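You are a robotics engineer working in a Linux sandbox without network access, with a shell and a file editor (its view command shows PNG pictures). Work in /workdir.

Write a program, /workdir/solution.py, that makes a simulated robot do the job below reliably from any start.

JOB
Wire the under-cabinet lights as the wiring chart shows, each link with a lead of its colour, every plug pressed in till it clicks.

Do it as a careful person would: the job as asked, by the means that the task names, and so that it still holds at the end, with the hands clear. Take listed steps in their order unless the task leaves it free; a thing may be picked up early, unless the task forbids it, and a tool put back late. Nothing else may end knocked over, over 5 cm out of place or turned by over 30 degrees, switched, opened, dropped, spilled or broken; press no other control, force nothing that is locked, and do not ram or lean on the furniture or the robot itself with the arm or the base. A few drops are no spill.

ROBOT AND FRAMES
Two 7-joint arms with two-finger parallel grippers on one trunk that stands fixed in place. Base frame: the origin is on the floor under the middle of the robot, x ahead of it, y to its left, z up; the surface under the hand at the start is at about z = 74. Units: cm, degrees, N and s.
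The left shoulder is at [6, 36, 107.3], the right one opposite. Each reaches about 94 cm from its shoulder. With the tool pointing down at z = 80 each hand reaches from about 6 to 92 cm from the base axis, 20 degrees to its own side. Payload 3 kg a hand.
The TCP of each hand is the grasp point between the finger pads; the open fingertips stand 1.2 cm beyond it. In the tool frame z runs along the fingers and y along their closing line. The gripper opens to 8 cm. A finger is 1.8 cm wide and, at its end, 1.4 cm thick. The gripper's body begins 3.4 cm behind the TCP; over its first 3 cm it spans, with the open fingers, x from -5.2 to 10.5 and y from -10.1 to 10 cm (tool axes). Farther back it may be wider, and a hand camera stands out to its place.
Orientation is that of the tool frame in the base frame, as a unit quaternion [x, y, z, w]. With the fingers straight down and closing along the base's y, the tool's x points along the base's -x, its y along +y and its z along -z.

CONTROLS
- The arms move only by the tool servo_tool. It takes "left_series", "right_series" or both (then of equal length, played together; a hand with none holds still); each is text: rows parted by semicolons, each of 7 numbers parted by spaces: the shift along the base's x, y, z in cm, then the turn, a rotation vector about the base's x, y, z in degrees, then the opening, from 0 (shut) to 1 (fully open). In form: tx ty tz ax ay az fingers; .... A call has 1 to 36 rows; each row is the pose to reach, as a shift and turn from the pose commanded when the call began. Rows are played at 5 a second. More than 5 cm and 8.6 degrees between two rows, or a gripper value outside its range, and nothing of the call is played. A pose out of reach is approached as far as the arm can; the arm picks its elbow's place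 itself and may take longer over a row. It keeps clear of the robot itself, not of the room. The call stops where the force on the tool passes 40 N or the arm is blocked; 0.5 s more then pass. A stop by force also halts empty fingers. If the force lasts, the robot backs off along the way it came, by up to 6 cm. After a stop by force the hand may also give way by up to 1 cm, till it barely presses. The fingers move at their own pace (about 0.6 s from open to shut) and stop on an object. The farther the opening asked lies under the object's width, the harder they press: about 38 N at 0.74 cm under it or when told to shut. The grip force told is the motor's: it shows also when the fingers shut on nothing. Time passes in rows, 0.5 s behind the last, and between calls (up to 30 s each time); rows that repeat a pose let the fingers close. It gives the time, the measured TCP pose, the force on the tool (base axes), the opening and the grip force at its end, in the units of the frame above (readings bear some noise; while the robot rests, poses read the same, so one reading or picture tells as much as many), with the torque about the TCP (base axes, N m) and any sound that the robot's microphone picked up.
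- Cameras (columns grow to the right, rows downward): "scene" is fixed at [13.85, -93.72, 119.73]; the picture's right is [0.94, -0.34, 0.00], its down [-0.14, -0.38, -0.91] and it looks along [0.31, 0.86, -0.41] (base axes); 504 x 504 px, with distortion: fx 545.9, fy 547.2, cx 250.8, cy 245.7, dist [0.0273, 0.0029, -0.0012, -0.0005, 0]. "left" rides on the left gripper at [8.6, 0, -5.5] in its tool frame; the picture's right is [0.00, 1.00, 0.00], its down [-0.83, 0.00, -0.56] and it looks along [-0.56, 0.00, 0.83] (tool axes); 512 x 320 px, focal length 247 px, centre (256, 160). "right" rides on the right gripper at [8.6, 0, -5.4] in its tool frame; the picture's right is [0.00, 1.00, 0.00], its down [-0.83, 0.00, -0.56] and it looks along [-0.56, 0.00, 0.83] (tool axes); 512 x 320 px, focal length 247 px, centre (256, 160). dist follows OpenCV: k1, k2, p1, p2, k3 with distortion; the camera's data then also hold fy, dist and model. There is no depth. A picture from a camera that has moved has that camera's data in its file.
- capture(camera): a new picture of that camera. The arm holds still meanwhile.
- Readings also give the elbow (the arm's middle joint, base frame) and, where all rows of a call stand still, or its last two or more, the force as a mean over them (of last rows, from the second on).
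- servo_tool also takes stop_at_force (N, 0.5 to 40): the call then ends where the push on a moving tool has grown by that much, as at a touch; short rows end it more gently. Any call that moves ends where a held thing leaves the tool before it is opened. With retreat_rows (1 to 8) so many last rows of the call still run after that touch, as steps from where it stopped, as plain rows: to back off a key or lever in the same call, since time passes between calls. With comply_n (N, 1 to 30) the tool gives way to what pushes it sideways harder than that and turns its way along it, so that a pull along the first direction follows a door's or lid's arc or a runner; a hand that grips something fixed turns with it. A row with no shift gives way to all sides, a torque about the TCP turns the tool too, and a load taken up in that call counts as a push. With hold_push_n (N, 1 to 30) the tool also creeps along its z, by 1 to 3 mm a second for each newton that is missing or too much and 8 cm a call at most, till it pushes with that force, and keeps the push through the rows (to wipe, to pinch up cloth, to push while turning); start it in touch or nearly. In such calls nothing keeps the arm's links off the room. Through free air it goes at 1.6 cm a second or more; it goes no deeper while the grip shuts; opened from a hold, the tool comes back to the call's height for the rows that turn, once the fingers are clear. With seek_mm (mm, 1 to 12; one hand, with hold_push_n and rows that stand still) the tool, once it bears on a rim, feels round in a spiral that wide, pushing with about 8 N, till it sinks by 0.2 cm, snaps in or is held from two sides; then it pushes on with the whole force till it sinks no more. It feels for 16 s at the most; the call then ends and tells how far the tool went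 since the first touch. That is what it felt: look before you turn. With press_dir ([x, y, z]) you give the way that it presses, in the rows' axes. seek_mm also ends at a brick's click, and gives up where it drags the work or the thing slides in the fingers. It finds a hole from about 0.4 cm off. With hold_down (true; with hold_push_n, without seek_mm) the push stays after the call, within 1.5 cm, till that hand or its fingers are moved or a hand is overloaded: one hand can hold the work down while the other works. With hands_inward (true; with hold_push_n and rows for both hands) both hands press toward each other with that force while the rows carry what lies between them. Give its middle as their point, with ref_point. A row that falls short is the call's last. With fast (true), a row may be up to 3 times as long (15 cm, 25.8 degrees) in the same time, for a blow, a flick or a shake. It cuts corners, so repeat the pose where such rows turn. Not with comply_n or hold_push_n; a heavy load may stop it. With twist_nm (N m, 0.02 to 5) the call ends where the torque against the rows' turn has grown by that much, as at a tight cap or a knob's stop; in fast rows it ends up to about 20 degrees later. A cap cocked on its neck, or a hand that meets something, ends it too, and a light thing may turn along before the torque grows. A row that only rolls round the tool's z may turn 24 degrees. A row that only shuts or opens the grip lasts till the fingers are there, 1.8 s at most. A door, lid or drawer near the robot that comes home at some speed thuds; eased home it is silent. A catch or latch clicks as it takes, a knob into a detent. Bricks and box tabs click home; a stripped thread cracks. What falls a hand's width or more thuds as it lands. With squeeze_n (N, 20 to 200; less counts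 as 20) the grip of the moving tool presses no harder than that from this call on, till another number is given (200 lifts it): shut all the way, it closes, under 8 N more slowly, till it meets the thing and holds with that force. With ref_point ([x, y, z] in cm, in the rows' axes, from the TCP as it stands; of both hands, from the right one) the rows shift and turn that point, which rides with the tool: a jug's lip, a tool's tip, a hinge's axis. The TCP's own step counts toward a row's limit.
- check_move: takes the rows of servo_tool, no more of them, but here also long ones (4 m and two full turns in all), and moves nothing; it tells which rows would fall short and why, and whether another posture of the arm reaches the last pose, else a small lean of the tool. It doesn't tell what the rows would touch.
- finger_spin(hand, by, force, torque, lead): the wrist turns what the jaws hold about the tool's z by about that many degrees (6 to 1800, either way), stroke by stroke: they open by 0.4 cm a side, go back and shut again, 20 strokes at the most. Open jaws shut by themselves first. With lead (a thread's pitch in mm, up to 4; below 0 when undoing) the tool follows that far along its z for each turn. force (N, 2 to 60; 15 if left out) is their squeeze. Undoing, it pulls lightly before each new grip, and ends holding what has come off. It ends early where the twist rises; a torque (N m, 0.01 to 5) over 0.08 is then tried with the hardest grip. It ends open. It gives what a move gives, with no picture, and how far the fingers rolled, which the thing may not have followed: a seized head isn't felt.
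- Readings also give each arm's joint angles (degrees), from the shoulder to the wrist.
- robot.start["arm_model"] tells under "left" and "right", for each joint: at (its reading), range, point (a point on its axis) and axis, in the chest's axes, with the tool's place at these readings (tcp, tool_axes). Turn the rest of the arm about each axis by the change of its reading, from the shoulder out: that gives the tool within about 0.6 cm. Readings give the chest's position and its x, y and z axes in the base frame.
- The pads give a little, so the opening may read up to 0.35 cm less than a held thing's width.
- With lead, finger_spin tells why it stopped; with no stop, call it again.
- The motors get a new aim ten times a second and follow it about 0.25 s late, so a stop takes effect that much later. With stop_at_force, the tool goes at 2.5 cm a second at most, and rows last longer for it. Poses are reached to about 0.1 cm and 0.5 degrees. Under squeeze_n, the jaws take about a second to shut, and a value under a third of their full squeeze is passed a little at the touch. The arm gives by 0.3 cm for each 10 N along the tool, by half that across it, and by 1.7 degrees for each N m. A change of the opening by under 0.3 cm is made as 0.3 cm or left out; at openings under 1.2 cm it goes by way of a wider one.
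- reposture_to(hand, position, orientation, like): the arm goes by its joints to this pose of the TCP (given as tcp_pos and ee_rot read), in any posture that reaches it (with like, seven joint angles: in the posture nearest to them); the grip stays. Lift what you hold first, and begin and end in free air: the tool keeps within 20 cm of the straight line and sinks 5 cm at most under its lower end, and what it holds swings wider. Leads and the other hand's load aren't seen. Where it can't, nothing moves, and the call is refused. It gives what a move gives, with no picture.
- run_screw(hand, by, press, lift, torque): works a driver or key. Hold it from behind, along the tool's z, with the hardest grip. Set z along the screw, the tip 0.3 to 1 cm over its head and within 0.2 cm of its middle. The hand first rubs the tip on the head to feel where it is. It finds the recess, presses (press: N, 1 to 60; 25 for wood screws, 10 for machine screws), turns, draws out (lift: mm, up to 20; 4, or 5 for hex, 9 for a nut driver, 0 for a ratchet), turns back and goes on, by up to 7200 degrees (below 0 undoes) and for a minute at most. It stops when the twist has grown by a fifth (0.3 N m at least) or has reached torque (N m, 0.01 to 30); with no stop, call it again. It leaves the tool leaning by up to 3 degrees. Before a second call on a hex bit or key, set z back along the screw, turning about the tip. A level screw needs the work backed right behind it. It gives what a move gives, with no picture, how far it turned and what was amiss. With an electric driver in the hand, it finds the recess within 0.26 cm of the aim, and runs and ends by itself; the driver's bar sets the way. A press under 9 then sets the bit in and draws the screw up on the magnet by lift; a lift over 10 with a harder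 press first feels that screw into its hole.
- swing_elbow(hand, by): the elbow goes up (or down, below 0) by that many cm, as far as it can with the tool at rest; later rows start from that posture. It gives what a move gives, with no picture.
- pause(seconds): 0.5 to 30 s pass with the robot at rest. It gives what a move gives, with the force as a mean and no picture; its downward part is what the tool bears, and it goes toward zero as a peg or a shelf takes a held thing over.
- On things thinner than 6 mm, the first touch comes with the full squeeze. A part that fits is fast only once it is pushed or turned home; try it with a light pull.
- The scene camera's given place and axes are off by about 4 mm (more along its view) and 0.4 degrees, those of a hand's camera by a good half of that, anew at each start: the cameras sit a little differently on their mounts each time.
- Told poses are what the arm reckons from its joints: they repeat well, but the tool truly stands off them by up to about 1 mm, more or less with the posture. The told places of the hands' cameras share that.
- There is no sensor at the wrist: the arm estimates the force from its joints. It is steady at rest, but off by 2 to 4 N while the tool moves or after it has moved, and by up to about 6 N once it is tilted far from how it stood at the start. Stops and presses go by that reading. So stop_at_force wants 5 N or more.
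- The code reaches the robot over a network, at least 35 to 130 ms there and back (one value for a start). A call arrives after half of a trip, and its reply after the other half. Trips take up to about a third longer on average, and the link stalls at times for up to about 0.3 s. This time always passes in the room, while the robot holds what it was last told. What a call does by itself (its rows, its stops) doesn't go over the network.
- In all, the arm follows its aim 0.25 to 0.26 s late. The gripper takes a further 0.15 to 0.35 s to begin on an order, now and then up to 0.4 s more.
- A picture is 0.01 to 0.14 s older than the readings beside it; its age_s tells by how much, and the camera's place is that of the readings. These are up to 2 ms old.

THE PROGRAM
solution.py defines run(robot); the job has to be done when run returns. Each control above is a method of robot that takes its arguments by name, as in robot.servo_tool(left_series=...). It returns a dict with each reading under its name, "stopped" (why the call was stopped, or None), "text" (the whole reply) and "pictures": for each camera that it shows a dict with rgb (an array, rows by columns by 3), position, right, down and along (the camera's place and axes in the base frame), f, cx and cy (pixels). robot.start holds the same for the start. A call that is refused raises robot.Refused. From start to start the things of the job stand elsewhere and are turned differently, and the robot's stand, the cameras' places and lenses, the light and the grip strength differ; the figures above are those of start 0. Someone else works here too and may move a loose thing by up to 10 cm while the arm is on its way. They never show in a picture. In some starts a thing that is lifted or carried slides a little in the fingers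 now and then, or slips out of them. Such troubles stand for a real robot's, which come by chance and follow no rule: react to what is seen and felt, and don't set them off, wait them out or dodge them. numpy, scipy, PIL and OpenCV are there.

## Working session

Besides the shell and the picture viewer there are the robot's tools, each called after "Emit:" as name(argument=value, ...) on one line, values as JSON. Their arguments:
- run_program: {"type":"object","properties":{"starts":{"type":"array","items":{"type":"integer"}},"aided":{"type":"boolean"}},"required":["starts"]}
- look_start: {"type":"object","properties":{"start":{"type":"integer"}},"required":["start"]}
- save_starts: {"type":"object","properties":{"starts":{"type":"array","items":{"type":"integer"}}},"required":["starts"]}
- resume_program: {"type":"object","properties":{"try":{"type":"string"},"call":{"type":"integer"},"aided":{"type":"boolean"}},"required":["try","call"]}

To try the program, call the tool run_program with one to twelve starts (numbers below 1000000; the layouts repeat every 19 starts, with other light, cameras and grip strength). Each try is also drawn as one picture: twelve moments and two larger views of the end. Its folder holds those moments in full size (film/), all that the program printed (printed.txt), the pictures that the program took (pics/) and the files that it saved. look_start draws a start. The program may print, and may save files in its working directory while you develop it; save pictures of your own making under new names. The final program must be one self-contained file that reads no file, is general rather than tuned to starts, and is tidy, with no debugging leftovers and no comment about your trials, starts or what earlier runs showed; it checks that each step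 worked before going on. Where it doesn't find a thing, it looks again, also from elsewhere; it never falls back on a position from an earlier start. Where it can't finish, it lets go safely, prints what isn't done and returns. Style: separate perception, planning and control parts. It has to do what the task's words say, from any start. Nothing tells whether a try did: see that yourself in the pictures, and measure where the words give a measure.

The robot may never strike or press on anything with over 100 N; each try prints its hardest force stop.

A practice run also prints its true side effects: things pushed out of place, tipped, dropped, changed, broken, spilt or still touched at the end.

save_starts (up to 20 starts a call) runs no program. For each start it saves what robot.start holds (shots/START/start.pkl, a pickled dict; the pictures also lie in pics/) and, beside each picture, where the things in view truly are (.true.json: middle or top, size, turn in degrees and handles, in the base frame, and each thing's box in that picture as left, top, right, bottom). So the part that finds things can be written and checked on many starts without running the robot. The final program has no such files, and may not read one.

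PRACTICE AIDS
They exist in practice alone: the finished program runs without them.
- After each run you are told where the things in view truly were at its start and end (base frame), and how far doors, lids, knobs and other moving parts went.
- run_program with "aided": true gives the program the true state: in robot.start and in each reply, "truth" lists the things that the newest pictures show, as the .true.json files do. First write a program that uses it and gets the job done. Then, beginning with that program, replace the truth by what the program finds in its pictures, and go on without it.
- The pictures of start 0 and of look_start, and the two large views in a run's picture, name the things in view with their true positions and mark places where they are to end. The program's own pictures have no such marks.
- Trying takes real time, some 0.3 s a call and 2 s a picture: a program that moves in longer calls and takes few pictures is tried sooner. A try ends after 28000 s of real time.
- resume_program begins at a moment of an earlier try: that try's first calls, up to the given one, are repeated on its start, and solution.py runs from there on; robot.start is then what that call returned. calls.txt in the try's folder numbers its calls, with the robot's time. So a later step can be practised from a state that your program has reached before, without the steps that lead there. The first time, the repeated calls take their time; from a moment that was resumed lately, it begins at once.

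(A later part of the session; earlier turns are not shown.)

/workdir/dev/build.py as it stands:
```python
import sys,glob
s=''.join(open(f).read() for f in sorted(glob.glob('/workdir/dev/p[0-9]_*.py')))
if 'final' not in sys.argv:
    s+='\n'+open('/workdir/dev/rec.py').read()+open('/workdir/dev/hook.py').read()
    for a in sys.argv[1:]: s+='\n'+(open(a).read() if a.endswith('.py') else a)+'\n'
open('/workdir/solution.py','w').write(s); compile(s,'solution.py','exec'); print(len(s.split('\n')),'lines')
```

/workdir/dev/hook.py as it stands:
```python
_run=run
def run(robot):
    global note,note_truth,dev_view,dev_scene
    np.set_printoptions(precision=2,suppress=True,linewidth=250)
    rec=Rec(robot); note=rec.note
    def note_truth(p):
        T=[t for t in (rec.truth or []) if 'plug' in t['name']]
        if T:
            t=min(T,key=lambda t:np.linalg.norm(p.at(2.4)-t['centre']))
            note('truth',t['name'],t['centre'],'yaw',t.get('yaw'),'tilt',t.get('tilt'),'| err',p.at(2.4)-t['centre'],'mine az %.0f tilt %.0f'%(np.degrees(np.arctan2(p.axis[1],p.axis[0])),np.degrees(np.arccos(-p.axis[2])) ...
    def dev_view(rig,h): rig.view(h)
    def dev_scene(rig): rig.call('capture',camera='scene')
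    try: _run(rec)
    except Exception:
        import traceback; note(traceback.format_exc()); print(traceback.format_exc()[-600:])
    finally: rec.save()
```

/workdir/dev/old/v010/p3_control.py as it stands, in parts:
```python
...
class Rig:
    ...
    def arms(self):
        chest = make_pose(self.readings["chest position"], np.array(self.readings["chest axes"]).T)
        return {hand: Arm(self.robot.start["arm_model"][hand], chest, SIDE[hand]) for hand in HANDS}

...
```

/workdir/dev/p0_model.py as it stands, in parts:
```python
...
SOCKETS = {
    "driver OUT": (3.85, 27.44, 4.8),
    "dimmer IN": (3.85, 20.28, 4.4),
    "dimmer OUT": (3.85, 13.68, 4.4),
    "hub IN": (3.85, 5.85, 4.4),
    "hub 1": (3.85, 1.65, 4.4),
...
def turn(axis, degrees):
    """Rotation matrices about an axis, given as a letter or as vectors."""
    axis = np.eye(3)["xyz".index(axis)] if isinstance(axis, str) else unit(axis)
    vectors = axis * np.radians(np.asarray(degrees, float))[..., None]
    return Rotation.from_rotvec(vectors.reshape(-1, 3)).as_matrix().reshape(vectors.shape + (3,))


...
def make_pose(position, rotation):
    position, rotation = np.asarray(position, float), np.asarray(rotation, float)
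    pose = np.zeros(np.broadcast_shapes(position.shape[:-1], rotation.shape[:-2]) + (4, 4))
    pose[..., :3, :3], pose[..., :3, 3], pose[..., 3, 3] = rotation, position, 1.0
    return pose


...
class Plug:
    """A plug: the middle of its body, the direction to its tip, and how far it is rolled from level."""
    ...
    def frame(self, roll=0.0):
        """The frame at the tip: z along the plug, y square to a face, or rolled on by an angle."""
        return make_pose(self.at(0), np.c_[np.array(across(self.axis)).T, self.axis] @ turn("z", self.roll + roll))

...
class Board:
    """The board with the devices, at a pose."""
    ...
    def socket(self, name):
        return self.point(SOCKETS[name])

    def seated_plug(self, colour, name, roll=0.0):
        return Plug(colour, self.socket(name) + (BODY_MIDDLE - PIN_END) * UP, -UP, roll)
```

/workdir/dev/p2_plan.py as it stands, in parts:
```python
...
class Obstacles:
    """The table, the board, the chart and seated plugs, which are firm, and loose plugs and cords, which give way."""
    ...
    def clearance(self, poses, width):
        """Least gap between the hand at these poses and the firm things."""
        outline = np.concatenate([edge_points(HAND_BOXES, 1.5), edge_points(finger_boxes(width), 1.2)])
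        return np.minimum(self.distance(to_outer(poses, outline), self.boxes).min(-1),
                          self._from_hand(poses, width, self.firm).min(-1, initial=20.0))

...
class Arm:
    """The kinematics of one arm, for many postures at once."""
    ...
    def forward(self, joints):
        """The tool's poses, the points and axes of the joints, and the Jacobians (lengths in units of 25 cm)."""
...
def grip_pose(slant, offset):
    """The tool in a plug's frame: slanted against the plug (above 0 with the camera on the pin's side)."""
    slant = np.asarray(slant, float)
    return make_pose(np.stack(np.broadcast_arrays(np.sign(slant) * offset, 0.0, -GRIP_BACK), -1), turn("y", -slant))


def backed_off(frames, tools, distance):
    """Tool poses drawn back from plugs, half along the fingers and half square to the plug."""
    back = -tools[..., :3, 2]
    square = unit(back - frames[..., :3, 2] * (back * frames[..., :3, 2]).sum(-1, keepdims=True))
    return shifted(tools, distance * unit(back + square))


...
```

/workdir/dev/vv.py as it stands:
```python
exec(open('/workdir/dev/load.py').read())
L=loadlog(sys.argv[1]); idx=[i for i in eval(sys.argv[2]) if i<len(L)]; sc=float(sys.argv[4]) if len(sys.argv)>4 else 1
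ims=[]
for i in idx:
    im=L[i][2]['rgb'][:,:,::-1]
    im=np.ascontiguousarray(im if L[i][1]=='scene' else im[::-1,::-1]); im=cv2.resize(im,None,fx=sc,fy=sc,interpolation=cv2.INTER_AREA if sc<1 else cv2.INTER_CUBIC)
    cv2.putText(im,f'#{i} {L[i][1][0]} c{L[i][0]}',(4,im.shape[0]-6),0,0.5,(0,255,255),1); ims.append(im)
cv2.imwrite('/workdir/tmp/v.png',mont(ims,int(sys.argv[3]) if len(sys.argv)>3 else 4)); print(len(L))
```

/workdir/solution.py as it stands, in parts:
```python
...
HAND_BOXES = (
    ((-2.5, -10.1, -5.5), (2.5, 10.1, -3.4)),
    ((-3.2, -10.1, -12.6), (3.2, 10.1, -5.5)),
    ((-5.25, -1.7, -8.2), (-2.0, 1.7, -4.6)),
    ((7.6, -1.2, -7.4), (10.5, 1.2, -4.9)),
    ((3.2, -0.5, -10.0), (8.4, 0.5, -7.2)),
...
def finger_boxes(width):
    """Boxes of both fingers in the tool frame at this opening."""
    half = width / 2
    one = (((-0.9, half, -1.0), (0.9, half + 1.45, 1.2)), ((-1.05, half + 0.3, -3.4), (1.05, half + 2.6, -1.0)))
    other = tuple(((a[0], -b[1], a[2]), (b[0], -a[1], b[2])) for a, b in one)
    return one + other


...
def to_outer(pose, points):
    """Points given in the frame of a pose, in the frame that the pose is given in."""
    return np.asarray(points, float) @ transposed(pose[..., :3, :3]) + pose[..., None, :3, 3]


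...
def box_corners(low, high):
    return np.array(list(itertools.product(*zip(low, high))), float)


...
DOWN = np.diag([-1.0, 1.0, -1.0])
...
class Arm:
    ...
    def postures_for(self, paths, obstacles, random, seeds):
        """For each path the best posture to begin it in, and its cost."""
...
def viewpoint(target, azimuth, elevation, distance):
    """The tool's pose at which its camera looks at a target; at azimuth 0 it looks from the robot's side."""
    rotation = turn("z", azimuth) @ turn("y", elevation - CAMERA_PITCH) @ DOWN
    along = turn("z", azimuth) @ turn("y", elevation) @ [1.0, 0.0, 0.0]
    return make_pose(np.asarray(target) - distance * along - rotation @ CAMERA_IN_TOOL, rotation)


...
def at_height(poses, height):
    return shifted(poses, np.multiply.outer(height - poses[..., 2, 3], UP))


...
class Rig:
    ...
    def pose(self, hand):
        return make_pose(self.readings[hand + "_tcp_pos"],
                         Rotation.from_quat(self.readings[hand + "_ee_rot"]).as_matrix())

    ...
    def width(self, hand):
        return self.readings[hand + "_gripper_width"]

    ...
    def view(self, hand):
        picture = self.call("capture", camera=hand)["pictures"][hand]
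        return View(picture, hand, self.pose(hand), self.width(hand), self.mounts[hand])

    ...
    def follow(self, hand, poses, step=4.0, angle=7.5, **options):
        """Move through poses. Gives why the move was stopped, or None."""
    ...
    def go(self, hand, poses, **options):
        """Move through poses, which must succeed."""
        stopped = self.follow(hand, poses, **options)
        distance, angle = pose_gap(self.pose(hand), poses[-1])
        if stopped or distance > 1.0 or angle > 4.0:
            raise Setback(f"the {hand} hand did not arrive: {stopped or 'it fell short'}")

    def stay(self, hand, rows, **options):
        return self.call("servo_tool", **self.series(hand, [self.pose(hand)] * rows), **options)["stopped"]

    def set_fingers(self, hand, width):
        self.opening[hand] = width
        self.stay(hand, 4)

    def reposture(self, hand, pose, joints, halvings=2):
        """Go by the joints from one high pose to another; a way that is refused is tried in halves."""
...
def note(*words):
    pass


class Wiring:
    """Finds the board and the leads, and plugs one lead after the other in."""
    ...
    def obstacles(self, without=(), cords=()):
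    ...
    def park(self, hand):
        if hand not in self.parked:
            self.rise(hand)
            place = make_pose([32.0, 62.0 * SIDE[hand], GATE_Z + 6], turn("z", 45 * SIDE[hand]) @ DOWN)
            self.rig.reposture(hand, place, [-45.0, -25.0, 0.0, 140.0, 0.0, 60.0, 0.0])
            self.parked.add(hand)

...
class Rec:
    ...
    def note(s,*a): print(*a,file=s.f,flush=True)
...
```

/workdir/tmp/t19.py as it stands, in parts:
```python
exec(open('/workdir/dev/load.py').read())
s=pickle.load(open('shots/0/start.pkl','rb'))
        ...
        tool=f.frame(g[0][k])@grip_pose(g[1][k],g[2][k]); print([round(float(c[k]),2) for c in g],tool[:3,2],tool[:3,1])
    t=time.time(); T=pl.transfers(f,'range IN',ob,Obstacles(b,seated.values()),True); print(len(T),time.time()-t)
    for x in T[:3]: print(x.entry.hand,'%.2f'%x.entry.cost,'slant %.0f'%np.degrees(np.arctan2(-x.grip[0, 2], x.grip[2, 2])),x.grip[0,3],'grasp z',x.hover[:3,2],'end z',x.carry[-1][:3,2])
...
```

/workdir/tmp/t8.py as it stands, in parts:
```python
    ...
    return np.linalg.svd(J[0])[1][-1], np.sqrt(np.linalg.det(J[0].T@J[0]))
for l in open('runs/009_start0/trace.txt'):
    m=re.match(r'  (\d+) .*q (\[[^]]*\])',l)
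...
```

```bash
cd /workdir && cat > tmp/t20.py <<'E'
exec(open('/workdir/dev/load.py').read())
import re,ast
S=[]
for d in ['009_start0']+['010_start%d'%k for k in (19,20,22,23,25,29)]+['011_start%d'%k for k in (30,32,33,36)]:
    prev=None; ok=False; last=''
    for l in open(f'runs/{d}/trace.txt'):
        if l.startswith('====='): link=re.findall("'(.*?)'",l); first=ok and link==prev; prev=link; ok=False
        if l.startswith('transfer'): last=l
        if l.startswith(('seek','rock')) and 'True' in l: ok=True; good=last
        if l.startswith('free') and first:
            first=False
            try: F=eval(l[5:].replace('np.float64',''))
            except Exception as e: print(d,l[:80]); continue
            s=np.array(SOCKETS[link[1]])
            F=[f for f in F if np.linalg.norm(np.array(f[0])[:2]-s[:2])<14 and f[3]>.9]
            if F:
                f=F[0]; o=np.array(f[0])-s*[1,1,0]; a=np.array(f[1])
                S.append((d,link[1],o,a,f[2]))
                print(d,link[1].ljust(10),o,'r %.1f bear %.0f'%(np.hypot(*o[:2]),np.degrees(np.arctan2(-o[0],abs(o[1])))),'az %.0f tilt %.0f'%(np.degrees(np.arctan2(-a[1]*np.sign(o[1]),-a[0])),np.degrees(np.arccos(-a[2]))),'roll',f[2]%90,re.search(r'slant \S+',good)[0])
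            else: print(d,link[1],'none')
pickle.dump(S,open('tmp/teth.pkl','wb'))
E
python tmp/t20.py
```

```text
010_start19 hub 2      [-4.85  5.52  1.7 ] r 7.3 bear 41 az 40 tilt 42 roll 28 slant -58
010_start19 hub 1      [-5.55 -5.45  1.6 ] r 7.8 bear 46 az 41 tilt 50 roll 49 slant -58
010_start19 hub 3      [-5.05  4.9   1.8 ] r 7.0 bear 46 az 31 tilt 46 roll 80 slant -75
010_start19 dimmer OUT [-5.25 -5.38  1.6 ] r 7.5 bear 44 az 42 tilt 47 roll 48 slant -58
010_start19 driver OUT [-4.85 -5.54  1.6 ] r 7.4 bear 41 az 37 tilt 38 roll 59 slant -65
010_start19 corner IN none
010_start20 hub 2      [-10.95  -5.78   0.7 ] r 12.4 bear 62 az 175 tilt 91 roll 1 slant 40
010_start20 hub 1      [-5.35 -4.85  1.6 ] r 7.2 bear 48 az 38 tilt 47 roll 46 slant -65
010_start20 hub 3      [-7.65  3.1   1.6 ] r 8.3 bear 68 az -26 tilt 57 roll 47 slant -65
010_start20 dimmer OUT [-5.35  4.62  1.6 ] r 7.1 bear 49 az 41 tilt 48 roll 47 slant 40
010_start20 driver OUT [-7.65  4.86  1.8 ] r 9.1 bear 58 az 47 tilt 49 roll 17 slant 40
010_start20 corner IN  [-5.15 -4.98  1.4 ] r 7.2 bear 46 az 32 tilt 49 roll 66 slant 40
010_start22 hub 2      [-9.65  7.92  0.7 ] r 12.5 bear 51 az -176 tilt 91 roll 4 slant -58
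010_start22 hub 1      [-5.65 -5.35  1.7 ] r 7.8 bear 47 az 40 tilt 49 roll 48 slant -58
010_start22 hub 3      [-7.75  2.8   1.5 ] r 8.2 bear 70 az -29 tilt 55 roll 28 slant -58
010_start22 dimmer OUT [-6.05  5.32  1.5 ] r 8.1 bear 49 az 42 tilt 51 roll 40 slant 40
010_start22 driver OUT none
010_start22 corner IN none
010_start23 hub 2      [-5.75  4.82  1.6 ] r 7.5 bear 50 az 43 tilt 51 roll 47 slant 40
010_start23 hub 1      [-5.75 -5.15  1.5 ] r 7.7 bear 48 az 39 tilt 51 roll 48 slant -58
010_start23 hub 3      [-6.45  4.5   1.6 ] r 7.9 bear 55 az 49 tilt 50 roll 32 slant 46
010_start23 dimmer OUT [-5.05 -5.18  1.8 ] r 7.2 bear 44 az 40 tilt 41 roll 46 slant -58
010_start23 driver OUT none
010_start23 corner IN none
010_start25 hub 2      [-5.15 -4.78  1.4 ] r 7.0 bear 47 az 37 tilt 51 roll 46 slant -58
010_start25 hub 1      [-5.05 -4.85  1.5 ] r 7.0 bear 46 az 45 tilt 49 roll 44 slant -58
010_start25 hub 1      [-6.65 -6.35  1.2 ] r 9.2 bear 46 az 51 tilt 74 roll 25 slant 34
010_start25 hub 3      [-6.65  1.9   1.2 ] r 6.9 bear 74 az -52 tilt 74 roll 20 slant -65
010_start25 dimmer OUT [-4.85 -4.88  1.7 ] r 6.9 bear 45 az 39 tilt 41 roll 42 slant -58
010_start25 corner IN none
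010_start29 hub 2      [-11.65   6.32   0.7 ] r 13.3 bear 62 az -155 tilt 89 roll 0 slant -58
010_start29 hub 1      [-5.85 -5.65  1.5 ] r 8.1 bear 46 az 38 tilt 50 roll 50 slant -65
010_start29 hub 3      [-7.85  2.8   1.4 ] r 8.3 bear 70 az -27 tilt 60 roll 41 slant -58
010_start29 dimmer OUT [-9.45  2.52  0.7 ] r 9.8 bear 75 az -66 tilt 81 roll 9 slant -58
010_start29 driver OUT none
010_start29 corner IN  [-5.15  5.02  1.4 ] r 7.2 bear 46 az 42 tilt 49 roll 28 slant 40
011_start30 hub 2      [-7.45 11.02  0.9 ] r 13.3 bear 34 az -162 tilt 95 roll 71 slant 40
011_start30 hub 1      [-4.95 -5.65  1.8 ] r 7.5 bear 41 az 37 tilt 43 roll 51 slant -58
011_start30 hub 3      [-5.65  6.6   1.6 ] r 8.7 bear 41 az 32 tilt 49 roll 35 slant -75
011_start30 dimmer OUT [-7.05 -4.78  1.6 ] r 8.5 bear 56 az 44 tilt 49 roll 51 slant 46
011_start30 driver OUT [-5.05 -5.64  1.7 ] r 7.6 bear 42 az 40 tilt 38 roll 56 slant -58
011_start30 corner IN  [-5.25 -5.28  1.5 ] r 7.4 bear 45 az 30 tilt 50 roll 47 slant 40
011_start32 hub 2      [-7.15 -4.98  1.7 ] r 8.7 bear 55 az 44 tilt 51 roll 61 slant 40
011_start32 hub 1      [-5.75 -5.55  1.7 ] r 8.0 bear 46 az 41 tilt 50 roll 46 slant 40
011_start32 hub 3      [-4.75 -4.5   0.9 ] r 6.5 bear 47 az 85 tilt 78 roll 84 slant -65
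011_start32 dimmer OUT [-4.95 -5.78  1.9 ] r 7.6 bear 41 az 36 tilt 41 roll 51 slant -65
011_start32 driver OUT none
011_start32 corner IN none
011_start33 hub 2      [-5.85  4.82  1.6 ] r 7.6 bear 51 az 38 tilt 52 roll 46 slant -58
011_start33 hub 1      [-4.95 -5.35  1.6 ] r 7.3 bear 43 az 45 tilt 47 roll 50 slant -65
011_start33 hub 3      [-5.25 -3.9   1.5 ] r 6.5 bear 53 az 39 tilt 52 roll 40 slant -75
011_start33 dimmer OUT [-5.25 -5.28  1.6 ] r 7.4 bear 45 az 38 tilt 45 roll 45 slant -58
011_start33 driver OUT [-5.05 -5.64  1.5 ] r 7.6 bear 42 az 36 tilt 38 roll 60 slant -58
011_start33 corner IN none
011_start36 hub 2      [-5.15 -5.68  1.4 ] r 7.7 bear 42 az 36 tilt 52 roll 51 slant -65
011_start36 hub 2      [-6.55 -4.28  1.3 ] r 7.8 bear 57 az 38 tilt 62 roll 51 slant 46
011_start36 hub 2      [-9.25 -1.88  0.8 ] r 9.4 bear 79 az 40 tilt 81 roll 5 slant -58
011_start36 hub 2      [-8.35 -0.98  1.5 ] r 8.4 bear 83 az 73 tilt 61 roll 37 slant 40
011_start36 hub 2      [-6.65 -4.18  1.6 ] r 7.9 bear 58 az 47 tilt 51 roll 50 slant 55
011_start36 hub 1      [-3.55  5.95  3.  ] r 6.9 bear 31 az -82 tilt 64 roll 86 slant -65
011_start36 hub 3      [-5.35 -4.5   1.2 ] r 7.0 bear 50 az -63 tilt 62 roll 4 slant 40
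011_start36 dimmer OUT [-5.75  5.42  1.6 ] r 7.9 bear 47 az 38 tilt 52 roll 40 slant 40
011_start36 driver OUT none
011_start36 corner IN none
```

```bash
cd /workdir && cat > tmp/t21.py <<'E'
exec(open('/workdir/dev/load.py').read())
b=Board(60,0,74,0); seated={'hub 2':b.seated_plug('white','hub 2')}
def mk(sock,side,beta,r=7.5,tilt=51,daz=-6,roll=47):
    az=np.radians(beta+daz); be=np.radians(beta); t=np.radians(tilt)
    c=b.socket(sock)+[-r*np.sin(be),side*r*np.cos(be),0]; c[2]=74+0.1+2.3*np.cos(t)
    return Plug('white',c,np.array([-np.cos(az)*np.sin(t),-side*np.sin(az)*np.sin(t),-np.cos(t)]),roll if side<0 else 90-roll)
ob=Obstacles(b,seated.values())
for sock,side in (('hub 2',-1),('hub 2',1)):
  for beta in (20,30,40,50,60,70,80,90):
    f=mk(sock,side,beta); out=[]
    for sl in (28,34,38):
      for W in (2.9,2.2):
        rolls=np.arange(0,360,7.5); best=[]
        frames=f.frame()@make_pose(np.zeros(3),turn('z',rolls)); tools=frames@grip_pose(sl+0*rolls,.55)
        way=np.array([backed_off(frames,tools,d) for d in (1.5,3.5,6,9)])
        c=np.minimum(ob.clearance(tools,W),ob.clearance(way,W).min(0)-.3)
        k=c.argmax(); out.append('%d/%.1f: %5.2f@%3d'%(sl,W,c[k],rolls[k]))
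    print(side,beta,' | '.join(out))
E
python tmp/t21.py
```

```text
-1 20 28/2.9: -1.48@112 | 28/2.2: -1.48@112 | 34/2.9: -1.57@112 | 34/2.2: -1.49@127 | 38/2.9: -1.38@112 | 38/2.2: -1.37@112
-1 30 28/2.9: -1.12@120 | 28/2.2: -1.12@120 | 34/2.9: -1.09@120 | 34/2.2: -1.09@120 | 38/2.9: -0.95@112 | 38/2.2: -0.95@112
-1 40 28/2.9: -0.56@105 | 28/2.2: -0.56@105 | 34/2.9: -0.08@105 | 34/2.2: -0.08@105 | 38/2.9:  0.10@105 | 38/2.2: -0.01@105
-1 50 28/2.9: -0.08@105 | 28/2.2: -0.01@ 97 | 34/2.9:  0.09@105 | 34/2.2:  0.15@105 | 38/2.9:  0.13@105 | 38/2.2:  0.26@105
-1 60 28/2.9: -0.08@105 | 28/2.2: -0.01@ 97 | 34/2.9:  0.09@105 | 34/2.2:  0.15@105 | 38/2.9:  0.13@105 | 38/2.2:  0.26@105
-1 70 28/2.9: -0.08@105 | 28/2.2: -0.01@ 97 | 34/2.9:  0.09@105 | 34/2.2:  0.15@105 | 38/2.9:  0.13@105 | 38/2.2:  0.26@105
-1 80 28/2.9: -0.08@105 | 28/2.2: -0.01@ 97 | 34/2.9:  0.09@105 | 34/2.2:  0.15@105 | 38/2.9:  0.13@105 | 38/2.2:  0.26@105
-1 90 28/2.9: -0.08@105 | 28/2.2: -0.01@ 97 | 34/2.9:  0.09@105 | 34/2.2:  0.15@105 | 38/2.9:  0.13@105 | 38/2.2:  0.26@105
1 20 28/2.9: -1.56@150 | 28/2.2: -1.66@150 | 34/2.9: -1.60@150 | 34/2.2: -1.57@150 | 38/2.9: -1.63@150 | 38/2.2: -1.59@150
1 30 28/2.9: -1.12@150 | 28/2.2: -1.12@150 | 34/2.9: -0.95@157 | 34/2.2: -0.95@157 | 38/2.9: -0.87@157 | 38/2.2: -0.87@157
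1 40 28/2.9: -0.60@157 | 28/2.2: -0.60@157 | 34/2.9: -0.32@165 | 34/2.2: -0.32@165 | 38/2.9: -0.06@165 | 38/2.2: -0.06@165
1 50 28/2.9: -0.18@165 | 28/2.2: -0.18@165 | 34/2.9:  0.09@165 | 34/2.2:  0.15@165 | 38/2.9:  0.13@165 | 38/2.2:  0.26@165
1 60 28/2.9: -0.09@165 | 28/2.2: -0.09@165 | 34/2.9:  0.09@165 | 34/2.2:  0.15@165 | 38/2.9:  0.13@165 | 38/2.2:  0.26@165
1 70 28/2.9: -0.08@165 | 28/2.2: -0.01@172 | 34/2.9:  0.09@165 | 34/2.2:  0.15@165 | 38/2.9:  0.13@165 | 38/2.2:  0.26@165
1 80 28/2.9: -0.08@165 | 28/2.2: -0.01@172 | 34/2.9:  0.09@165 | 34/2.2:  0.15@165 | 38/2.9:  0.13@165 | 38/2.2:  0.26@165
1 90 28/2.9: -0.08@165 | 28/2.2: -0.01@172 | 34/2.9:  0.09@165 | 34/2.2:  0.15@165 | 38/2.9:  0.13@165 | 38/2.2:  0.26@165
```

```bash
cd /workdir && ls tmp | head -100; ls runs/011_start33 runs/011_start33/film; ls runs | head -30
```

```text
a.txt
b.txt
ch.py
ch2.py
col.py
fake.py
first19.pkl
first20.pkl
first22.pkl
first23.pkl
first25.pkl
first29.pkl
first30.pkl
first31.pkl
first32.pkl
first33.pkl
first34.pkl
first35.pkl
first36.pkl
first37.pkl
hc0.png
hc1.png
hc2.png
m.py
m2.py
ortho.py
roll.py
sc0.png
sc1.png
sc2.png
sc3.png
sv.py
t1.py
t10.py
t11.py
t12.py
t13.py
t14.py
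t15.py
t16.py
t17.py
t18.py
t19.py
t2.py
t20.py
t21.py
t3.py
t4.py
t5.py
t6.py
t7.py
t8.py
t9.py
teth.pkl
tri.py
v.png
v1.png
runs/011_start33:
calls.txt
film
film.png
log.pkl
pics
printed.txt
solution.py
trace.txt

runs/011_start33/film:
00_0s.png
01_24s.png
02_53s.png
03_85s.png
04_120s.png
05_161s.png
06_203s.png
07_280s.png
08_358s.png
09_452s.png
10_567s.png
11_682s.png
002_start0
003_start0
004_start0
005_start0
006_start0
007_start0
007_start1
007_start2
007_start3
007_start4
007_start5
007_start6
007_start7
007_start8
007_start9
008_start0
009_start0
010_start19
010_start20
010_start22
010_start23
010_start25
010_start29
011_start30
011_start31
011_start32
011_start33
011_start34
011_start35
011_start36
```

```bash
cd /workdir && cat > tmp/geo.py <<'E'
def _run(robot):
    w=Wiring(robot); rig=w.rig; w.board=Board(75,0,74,0)
    w.park('left')
    P=np.array([42.,-14,100])
    ob=w.obstacles()
    rig.reposture('right',make_pose(P+[0,0,4],DOWN),[20,10,0,125,0,60,20])
    vp=viewpoint(P+[0,0,3],-90,12,26)
    j,c=rig.arms['left'].postures_for(np.array([vp])[:,None],ob,w.planner.random,200); note(j,c)
    rig.reposture('left',vp,j[0])
    for yaw in (0,-45,-90):
        rig.go('right',[make_pose(P,turn('z',yaw)@DOWN)])
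        for W in (8,2.9,1.2):
            rig.set_fingers('right',W); rig.stay('right',3); rig.view('left')
    rig.go('right',[make_pose(P,turn('x',50)@turn('z',-90)@DOWN)])
    for W in (8,2.9):
        rig.set_fingers('right',W); rig.stay('right',3); rig.view('left')
    rig.go('right',[make_pose(P,DOWN)])
    w.park('left')
    for W,roll,pitch in ((2.9,0,0),(2.9,20,0),(2.9,32,0),(2.9,32,15),(2.9,32,-15),(2.0,32,0),(2.9,0,30),(2.9,0,-40)):
        R=turn('z',0)@turn('x',roll)@turn('y',pitch)@DOWN
        rig.opening['right']=W
        T=make_pose([36.,-44,80.],R); rig.go('right',[at_height(T,88),T])
        rig.follow('right',[at_height(T,74)],step=0.25,stop_at_force=5)
        T=rig.pose('right'); pts=np.concatenate([box_corners(*b) for b in finger_boxes(rig.width('right'))+HAND_BOXES])
        note('touch',W,roll,pitch,T[2,3],'model lowest',to_outer(T,pts)[:,2].min(),rig.readings['right_contact_force'])
        rig.go('right',[at_height(T,88)])
E
python dev/build.py tmp/geo.py; tail -5 solution.py
```

```text
1620 lines
        rig.follow('right',[at_height(T,74)],step=0.25,stop_at_force=5)
        T=rig.pose('right'); pts=np.concatenate([box_corners(*b) for b in finger_boxes(rig.width('right'))+HAND_BOXES])
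        note('touch',W,roll,pitch,T[2,3],'model lowest',to_outer(T,pts)[:,2].min(),rig.readings['right_contact_force'])
        rig.go('right',[at_height(T,88)])
```

Emit:
run_program(starts=[36])

```text
start 36: the program ran to its end; ended at 79 s after 51 calls; force stops 1, the hardest at 401 N; side effects: none; picture: runs/012_start36/film.png
truly, at the start (base frame, cm): black link lead middle [41.8, 37.4, 74.3]; black barrel plug middle [50.5, 37.5, 74.6], turned -105.0 degrees; black barrel plug middle [49.4, 33.1, 74.6], turned -105.0 degrees; red link lead middle [38.3, 22.7, 74.3]; red barrel plug middle [45.2, 28.0, 74.6], turned -67.0 degrees; red barrel plug middle [47.0, 23.9, 74.6], turned -67.0 degrees; white link lead middle [40.1, 13.4, 74.3]; white barrel plug middle [48.8, 13.9, 74.6], turned -101.0 degrees; white barrel plug middle [47.9, 9.5, 74.7], turned -101.0 degrees; white link lead middle [48.3, 10.1, 74.3]; white barrel plug middle [56.9, 8.4, 74.6], turned -115.0 degrees; white barrel plug middle [55.0, 4.4, 74.6], turned -115.0 degrees; white link lead middle [44.4, -29.6, 74.3]; white barrel plug middle [52.1, -25.6, 74.6], turned -78.0 degrees; white barrel plug middle [53.1, -30.0, 74.6], turned -77.0 degrees; blue link lead middle [39.7, -17.9, 74.3]
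truly, at the end (base frame, cm): black link lead middle [41.8, 37.4, 74.3]; black barrel plug middle [50.5, 37.5, 74.6], turned -105.0 degrees; black barrel plug middle [49.4, 33.1, 74.6], turned -105.0 degrees; red link lead middle [38.3, 22.7, 74.3]; red barrel plug middle [45.2, 28.0, 74.6], turned -67.0 degrees; red barrel plug middle [47.0, 23.9, 74.6], turned -67.0 degrees; white link lead middle [40.1, 13.4, 74.3]; white barrel plug middle [48.8, 13.9, 74.6], turned -101.0 degrees; white barrel plug middle [47.9, 9.5, 74.7], turned -101.0 degrees; white link lead middle [48.3, 10.1, 74.3]; white barrel plug middle [56.9, 8.4, 74.6], turned -115.0 degrees; white barrel plug middle [55.0, 4.4, 74.6], turned -115.0 degrees; white link lead middle [44.4, -29.6, 74.3]; white barrel plug middle [52.1, -25.6, 74.6], turned -78.0 degrees; white barrel plug middle [53.1, -30.0, 74.6], turned -77.0 degrees; blue link lead middle [39.7, -17.9, 74.3]
ast):
  File "solution.py", line 1588, in run
    try: _run(rec)
         ~~~~^^^^^
  File "solution.py", line 1614, in _run
    T=make_pose([36.,-44,80.],R); rig.go('right',[at_height(T,88),T])
                                  ~~~~~~^^^^^^^^^^^^^^^^^^^^^^^^^^^^^
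  File "solution.py", line 1096, in go
    raise Setback(f"the {hand} hand did not arrive: {stopped or 'it fell short'}")
<run_path>.Setback: the right hand did not arrive: stopped in row 4 (right hand): the force on the tool passed its limit at 401 N (the readings are from after the stop); the commanded pose is now the measured one
```

```bash
cd /workdir && grep -v capture runs/012_start36/trace.txt | tail -14 | cut -c1-330
```

```text
touch 2.9 32 0 76.6 model lowest 74.03773616268046 [1.0, -2.8, 1.1]
  50 servo_tool {'right_series': '3 rows'} t=77/66 [35.94, -44.02, 87.88] w 2.96 F [0.5, -2.0, -1.1] q [90, 19, -114, 160, 54, 62, -69] 
  51 servo_tool {'right_series': '4 rows'} t=78/68 [36.2, -43.95, 80.93] w 2.96 F [1.8, -3.5, -0.1] q [90, -22, -120, 153, 2, 45, -32] STOP stopped in row 4 (right hand): the force on the tool passed its limit at 401 N (the readings are from after the stop); the commanded pose is now the measured one
Traceback (most recent call last):
  File "solution.py", line 1588, in run
    try: _run(rec)
         ~~~~^^^^^
  File "solution.py", line 1614, in _run
    T=make_pose([36.,-44,80.],R); rig.go('right',[at_height(T,88),T])
                                  ~~~~~~^^^^^^^^^^^^^^^^^^^^^^^^^^^^^
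  File "solution.py", line 1096, in go
    raise Setback(f"the {hand} hand did not arrive: {stopped or 'it fell short'}")
<run_path>.Setback: the right hand did not arrive: stopped in row 4 (right hand): the force on the tool passed its limit at 401 N (the readings are from after the stop); the commanded pose is now the measured one
```

View /workdir/runs/012_start36/film.png

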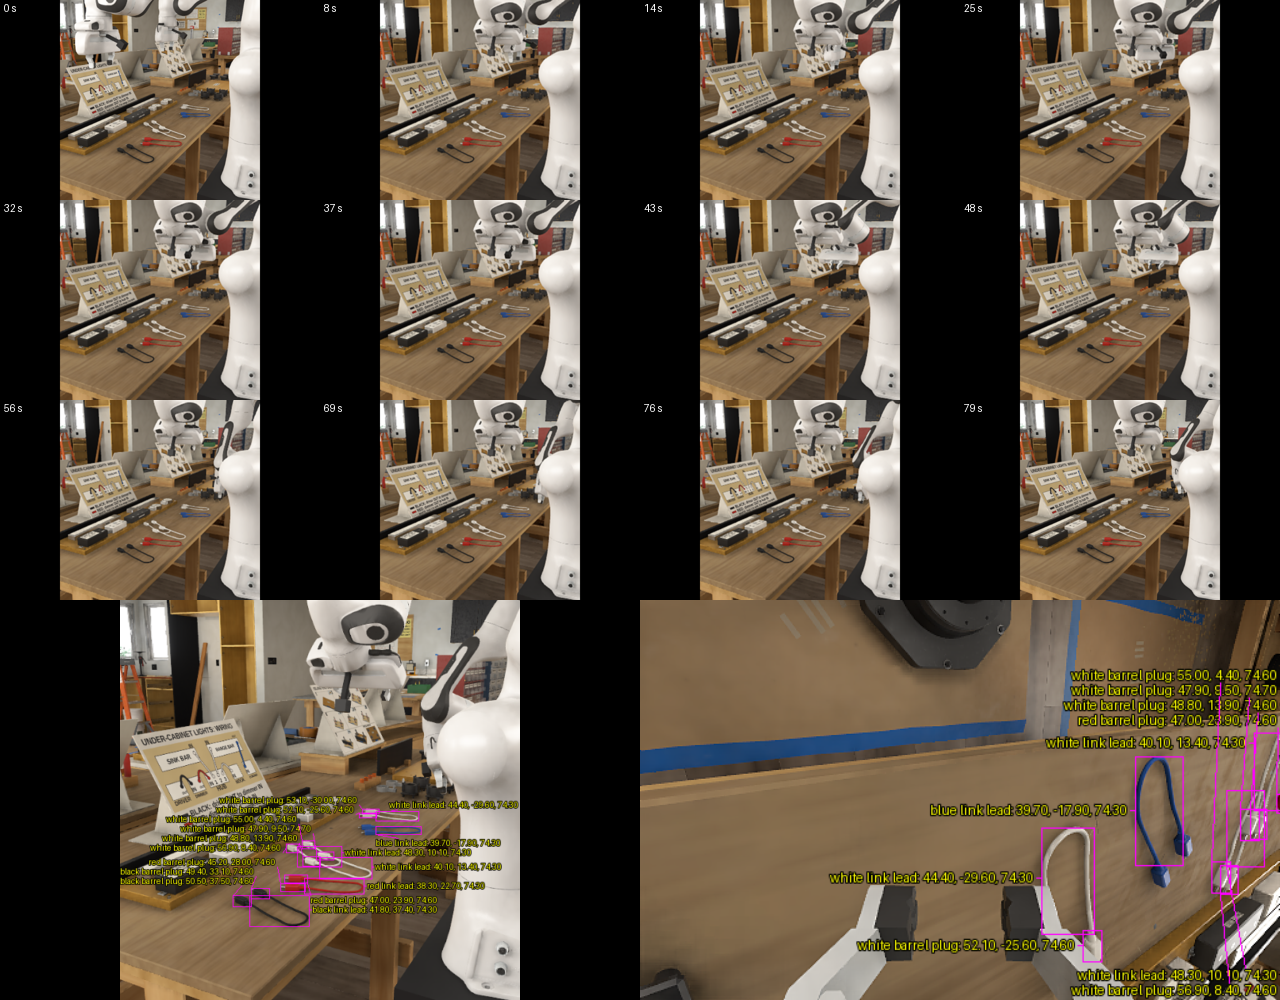

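```bash
cd /workdir && grep touch runs/012_start36/trace.txt; grep -v capture runs/012_start36/trace.txt | tail -32 | head -22 | cut -c1-170;  cat > tmp/t22.py <<'E'
exec(open('/workdir/dev/load.py').read())
s=pickle.load(open('shots/0/start.pkl','rb'))
chest=make_pose(s['chest position'],np.array(s['chest axes']).T)
A=Arm(s['arm_model']['right'],chest,-1)
for q in ([90,19,-114,160,54,62,-69],[90,-22,-120,153,2,45,-32]):
    T,p,a,J=A.forward(np.array([q],float)); print(T[0,:3,3],T[0,:3,2]); print(p[0])
    print('hand lowest',to_outer(T[0],np.concatenate([box_corners(*b) for b in HAND_BOXES]))[:,2].min())
print(A.low,A.high)
E
python tmp/t22.py; python dev/vv.py 012_start36 "[0,1,2,3,5,6,9,10]" 3 1
```

```text
touch 2.9 0 0 75.23 model lowest 74.01648760161159 [0.3, -1.5, 2.0]
touch 2.9 20 0 76.15 model lowest 74.02132503329481 [-0.2, -2.1, 0.9]
touch 2.9 32 0 76.6 model lowest 74.03773616268046 [1.0, -2.8, 1.1]
  31 servo_tool {'right_series': '4 rows'} t=40/34 [42.0, -14.01, 100.0] w 1.24 F [-0.9, -1.1, -0.4] q [17, -17, 15, 148, 5, 48, 118] 
  32 servo_tool {'right_series': '3 rows'} t=41/35 [42.0, -14.01, 100.0] w 1.24 F [-0.9, -1.1, -0.4] q [17, -17, 15, 148, 5, 48, 118] 
  34 servo_tool {'right_series': '7 rows'} t=43/37 [41.97, -14.09, 99.98] w 1.24 F [-0.3, -2.0, -0.2] q [34, -18, -15, 156, 67, 47, 57] 
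  35 servo_tool {'right_series': '4 rows'} t=45/39 [42.01, -14.0, 100.0] w 7.96 F [-0.3, -2.5, -0.3] q [34, -18, -15, 156, 67, 47, 58] 
  36 servo_tool {'right_series': '3 rows'} t=46/40 [42.01, -14.0, 99.99] w 7.96 F [-0.3, -2.5, -0.3] q [34, -18, -15, 156, 67, 47, 58] 
  38 servo_tool {'right_series': '4 rows'} t=48/41 [42.01, -14.0, 99.99] w 2.96 F [-0.3, -2.4, -0.3] q [34, -18, -15, 156, 67, 47, 58] 
  39 servo_tool {'right_series': '3 rows'} t=50/42 [42.01, -14.0, 99.99] w 2.96 F [-0.3, -2.5, -0.4] q [34, -18, -15, 156, 67, 47, 58] 
  41 servo_tool {'right_series': '14 rows'} t=53/46 [42.03, -13.99, 99.96] w 2.96 F [0.8, -1.1, -1.3] q [32, -16, -1, 148, 0, 48, 32] 
  42 servo_tool {'right_series': '11 rows'} t=56/48 [35.91, -44.05, 80.03] w 2.96 F [0.3, -1.0, -0.9] q [17, 5, -25, 170, 23, 6, -31] 
  43 servo_tool {'right_series': '25 rows', 'stop_at_force': 5} t=61/52 [36.0, -44.0, 75.23] w 2.96 F [0.3, -1.5, 2.0] q [-12, 19, 9, 163, 51, -4, -54] STOP stopped in ro
touch 2.9 0 0 75.23 model lowest 74.01648760161159 [0.3, -1.5, 2.0]
  44 servo_tool {'right_series': '4 rows'} t=63/54 [36.01, -43.97, 88.01] w 2.96 F [-0.9, -1.5, -3.2] q [12, -20, -34, 171, -24, 27, 2] 
  45 servo_tool {'right_series': '5 rows'} t=65/55 [36.0, -44.05, 79.95] w 2.96 F [0.3, -2.4, -0.6] q [89, -14, -114, 166, 19, 18, -43] 
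  46 servo_tool {'right_series': '24 rows', 'stop_at_force': 5} t=69/59 [36.0, -44.08, 76.15] w 2.96 F [-0.2, -2.1, 0.9] q [107, -22, -134, 164, 10, 10, -38] STOP stopped
touch 2.9 20 0 76.15 model lowest 74.02132503329481 [-0.2, -2.1, 0.9]
  47 servo_tool {'right_series': '3 rows'} t=70/60 [36.06, -44.05, 87.93] w 2.96 F [-1.3, -2.7, -3.1] q [99, 27, -115, 163, 56, 54, -64] 
  48 servo_tool {'right_series': '4 rows'} t=72/62 [35.95, -43.88, 80.09] w 2.96 F [0.5, -3.7, 1.4] q [92, -16, -121, 161, 30, 31, -57] 
  49 servo_tool {'right_series': '25 rows', 'stop_at_force': 5} t=76/65 [35.96, -44.09, 76.6] w 2.94 F [1.0, -2.8, 1.1] q [100, -25, -131, 159, 22, 23, -53] STOP stopped 
touch 2.9 32 0 76.6 model lowest 74.03773616268046 [1.0, -2.8, 1.1]
  50 servo_tool {'right_series': '3 rows'} t=77/66 [35.94, -44.02, 87.88] w 2.96 F [0.5, -2.0, -1.1] q [90, 19, -114, 160, 54, 62, -69] 
  51 servo_tool {'right_series': '4 rows'} t=78/68 [36.2, -43.95, 80.93] w 2.96 F [1.8, -3.5, -0.1] q [90, -22, -120, 153, 2, 45, -32] STOP stopped in row 4 (right hand):
Traceback (most recent call last):
[ 35.58 -43.43  87.7 ] [-0.01  0.54 -0.84]
[[  5.98 -36.   107.29]
 [  5.98 -36.   107.29]
 [  5.99 -25.72 137.17]
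 [ 13.53 -28.89 138.26]
 [ 32.61 -47.74 109.58]
 [ 32.61 -47.74 109.58]
 [ 35.66 -48.85  96.11]]
hand lowest 85.0753613142261
[ 36.46 -44.03  81.11] [-0.25  0.52 -0.82]
[[  5.98 -36.   107.29]
 [  5.98 -36.   107.29]
 [  5.98 -47.84 136.59]
 [ 13.13 -51.67 135.04]
 [ 34.6  -51.74 102.16]
 [ 34.6  -51.74 102.16]
 [ 39.   -49.22  89.26]]
hand lowest 77.93565036366192
[-164.  -99. -164.    6. -164.  -33. -209.] [164.  99. 164. 174. 164. 179. 119.]
11
```

View /workdir/tmp/v.png

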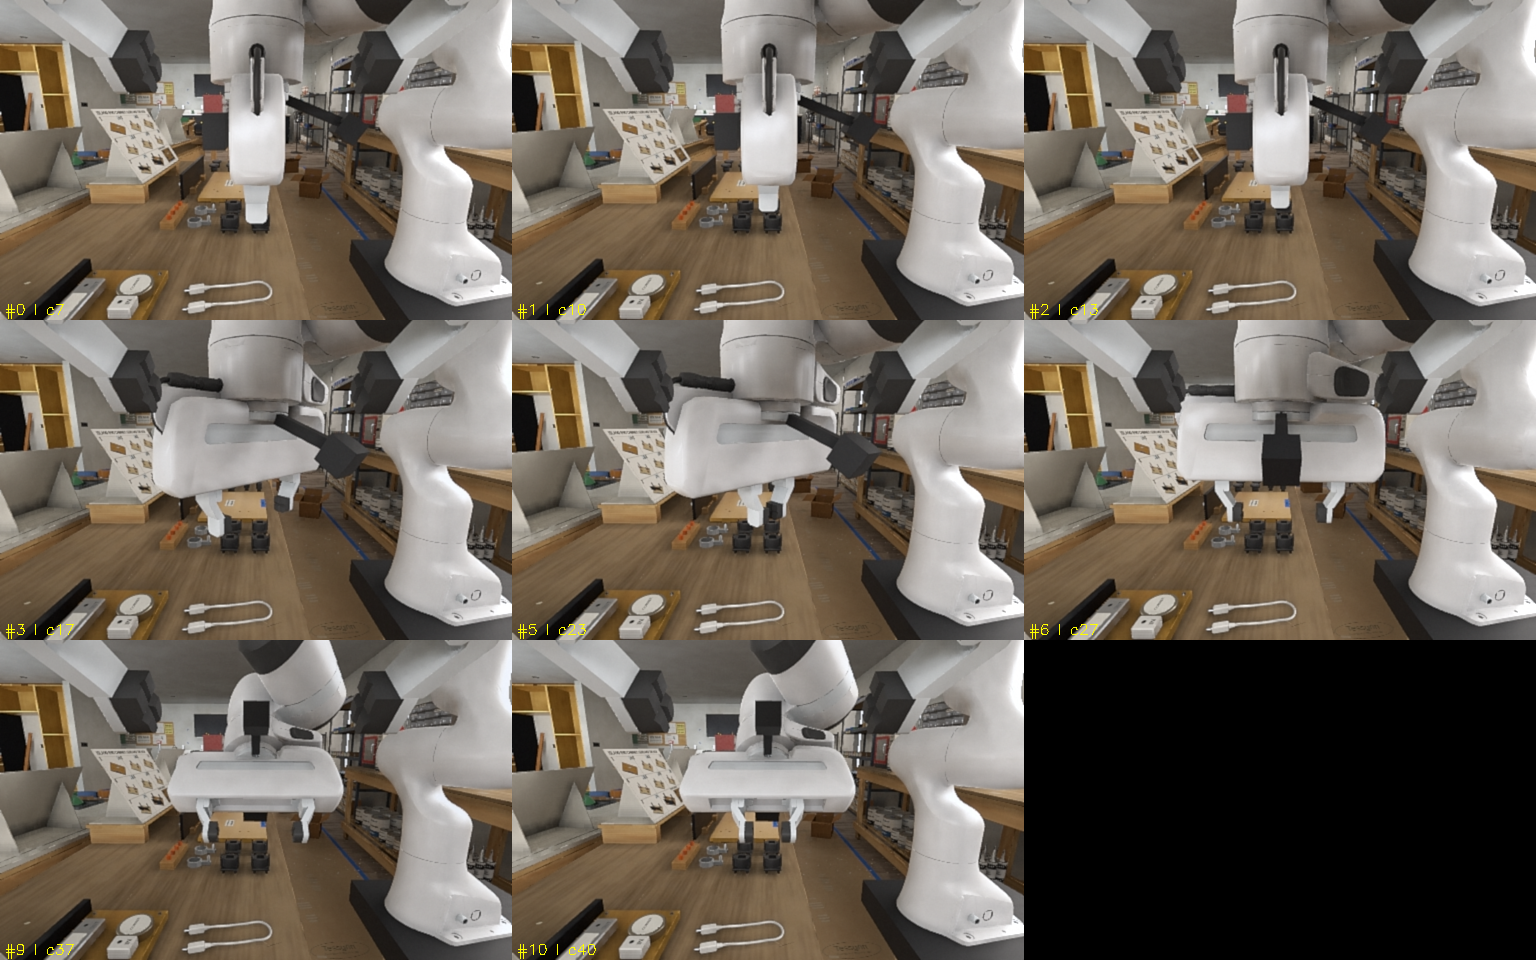

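```bash
cd /workdir && cat > dev/resume.py <<'E'
def _inject(robot):
    s=_pk.load(open('/workdir/shots/0/start.pkl','rb'))
    for k in s:
        if k not in robot.start and k!='truth': robot.start[k]=s[k]
E
cat > tmp/geo2.py <<'E'
def _run(robot):
    _inject(robot)
    w=Wiring(robot); rig=w.rig; rig.opening['right']=2.9
    R=turn('x',32)@turn('y',15)@DOWN
    T=make_pose([36.,-44,80.],R)
    for z in (88,86,84,82,81,80,79,78):
        s=rig.follow('right',[at_height(T,z)],step=0.5,angle=2,stop_at_force=5)
        note('z',z,s)
        if s: break
    rig.view('right'); dev_scene(rig)
    rig.follow('right',[at_height(T,90)],step=1,stop_at_force=8)
E
python dev/build.py dev/resume.py tmp/geo2.py; tail -3 runs/012_start36/calls.txt | cut -c1-400; grep -n "z_\|^ *4[0-9]\|^ *5[0-9]" runs/012_start36/calls.txt | tail -8 | cut -c1-200
```

```text
1611 lines
49 75.5 s servo_tool
50 76.8 s servo_tool
51 78.5 s servo_tool
44:44 62.8 s servo_tool
45:45 64.8 s servo_tool
46:46 68.9 s servo_tool
47:47 70.3 s servo_tool
48:48 71.6 s servo_tool
49:49 75.5 s servo_tool
50:50 76.8 s servo_tool
51:51 78.5 s servo_tool
```

Emit:
resume_program(try="012_start36", call=50)

```text
start 36: the program ran to its end; ended at 90 s after 9 calls; force stops 0; side effects: none; picture: runs/013_start36/film.png
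truly, at the start (base frame, cm): black link lead middle [41.8, 37.4, 74.3]; black barrel plug middle [50.5, 37.5, 74.6], turned -105.0 degrees; black barrel plug middle [49.4, 33.1, 74.6], turned -105.0 degrees; red link lead middle [38.3, 22.7, 74.3]; red barrel plug middle [45.2, 28.0, 74.6], turned -67.0 degrees; red barrel plug middle [47.0, 23.9, 74.6], turned -67.0 degrees; white link lead middle [40.1, 13.4, 74.3]; white barrel plug middle [48.8, 13.9, 74.6], turned -101.0 degrees; white barrel plug middle [47.9, 9.5, 74.7], turned -101.0 degrees; white link lead middle [48.3, 10.1, 74.3]; white barrel plug middle [56.9, 8.4, 74.6], turned -115.0 degrees; white barrel plug middle [55.0, 4.4, 74.6], turned -115.0 degrees; white link lead middle [44.4, -29.6, 74.3]; white barrel plug middle [52.1, -25.6, 74.6], turned -78.0 degrees; white barrel plug middle [53.1, -30.0, 74.6], turned -77.0 degrees; blue link lead middle [39.7, -17.9, 74.3]
truly, at the end (base frame, cm): black link lead middle [41.8, 37.4, 74.3]; black barrel plug middle [50.5, 37.5, 74.6], turned -105.0 degrees; black barrel plug middle [49.4, 33.1, 74.6], turned -105.0 degrees; red link lead middle [38.3, 22.7, 74.3]; red barrel plug middle [45.2, 28.0, 74.6], turned -67.0 degrees; red barrel plug middle [47.0, 23.9, 74.6], turned -67.0 degrees; white link lead middle [40.1, 13.4, 74.3]; white barrel plug middle [48.8, 13.9, 74.6], turned -101.0 degrees; white barrel plug middle [47.9, 9.5, 74.7], turned -101.0 degrees; white link lead middle [48.3, 10.1, 74.3]; white barrel plug middle [56.9, 8.4, 74.6], turned -115.0 degrees; white barrel plug middle [55.0, 4.4, 74.6], turned -115.0 degrees; white link lead middle [44.4, -29.6, 74.3]; white barrel plug middle [52.1, -25.6, 74.6], turned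 -78.0 degrees; white barrel plug middle [53.1, -30.0, 74.6], turned -77.0 degrees; blue link lead middle [39.7, -17.9, 74.3]
```

```bash
cd /workdir && cut -c1-250 runs/013_start36/trace.txt; cat > tmp/t23.py <<'E'
exec(open('/workdir/dev/load.py').read())
s=pickle.load(open('shots/0/start.pkl','rb'))
chest=make_pose(s['chest position'],np.array(s['chest axes']).T)
A=Arm(s['arm_model']['right'],chest,-1)
a,b=np.array([90,19,-114,160,54,62,-69.]),np.array([90,-22,-120,153,2,45,-32.])
q=a+np.linspace(0,1,9)[:,None]*(b-a); T,p,ax,J=A.forward(q)
for k in range(9): print(T[k,:3,3],np.sqrt(np.linalg.eigvalsh(J[k].T@J[k])[0]).round(3))
E
python tmp/t23.py
```

```text
  1 servo_tool {'right_series': '8 rows', 'stop_at_force': 5} t=79/1 [36.06, -43.97, 88.11] w 2.96 F [0.3, -2.5, -0.8] q [78, 10, -102, 152, 34, 65, -55] 
z 88 None
  2 servo_tool {'right_series': '5 rows', 'stop_at_force': 5} t=80/2 [36.0, -43.99, 85.95] w 2.96 F [2.4, -2.1, -0.9] q [78, -4, -104, 154, 21, 56, -46] 
z 86 None
  3 servo_tool {'right_series': '4 rows', 'stop_at_force': 5} t=82/3 [35.94, -44.05, 83.92] w 2.96 F [1.8, -3.4, -1.1] q [83, -13, -111, 154, 12, 50, -39] 
z 84 None
  4 servo_tool {'right_series': '4 rows', 'stop_at_force': 5} t=83/5 [36.07, -44.03, 82.11] w 2.96 F [0.0, -3.8, 1.0] q [89, -18, -118, 154, 5, 47, -35] 
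z 82 None
  5 servo_tool {'right_series': '3 rows', 'stop_at_force': 5} t=84/5 [35.96, -43.95, 81.01] w 2.96 F [1.3, -4.4, 1.1] q [90, -21, -120, 154, 3, 45, -34] 
z 81 None
  6 servo_tool {'right_series': '3 rows', 'stop_at_force': 5} t=86/6 [35.97, -43.97, 80.8] w 2.96 F [0.6, -2.6, 1.1] q [91, -21, -121, 154, 2, 44, -34] STOP stopped in row 3 (right hand): the force on the tool changed by as much as was asked; the com
z 80 stopped in row 3 (right hand): the force on the tool changed by as much as was asked; the commanded pose now lies on the row's line, as far along as the tool got
  7 capture right #0
  8 capture scene #1
  9 servo_tool {'right_series': '10 rows', 'stop_at_force': 8} t=90/12 [36.07, -44.01, 89.99] w 2.96 F [0.0, -3.5, -1.2] q [83, 17, -107, 152, 37, 71, -58] 
[ 35.58 -43.43  87.7 ] 0.313
[ 35.16 -43.56  87.11] 0.29
[ 34.89 -43.73  86.46] 0.268
[ 34.77 -43.92  85.75] 0.252
[ 34.81 -44.1   84.95] 0.243
[ 35.01 -44.23  84.08] 0.246
[ 35.35 -44.28  83.15] 0.262
[ 35.84 -44.22  82.15] 0.292
[ 36.46 -44.03  81.11] 0.332
```

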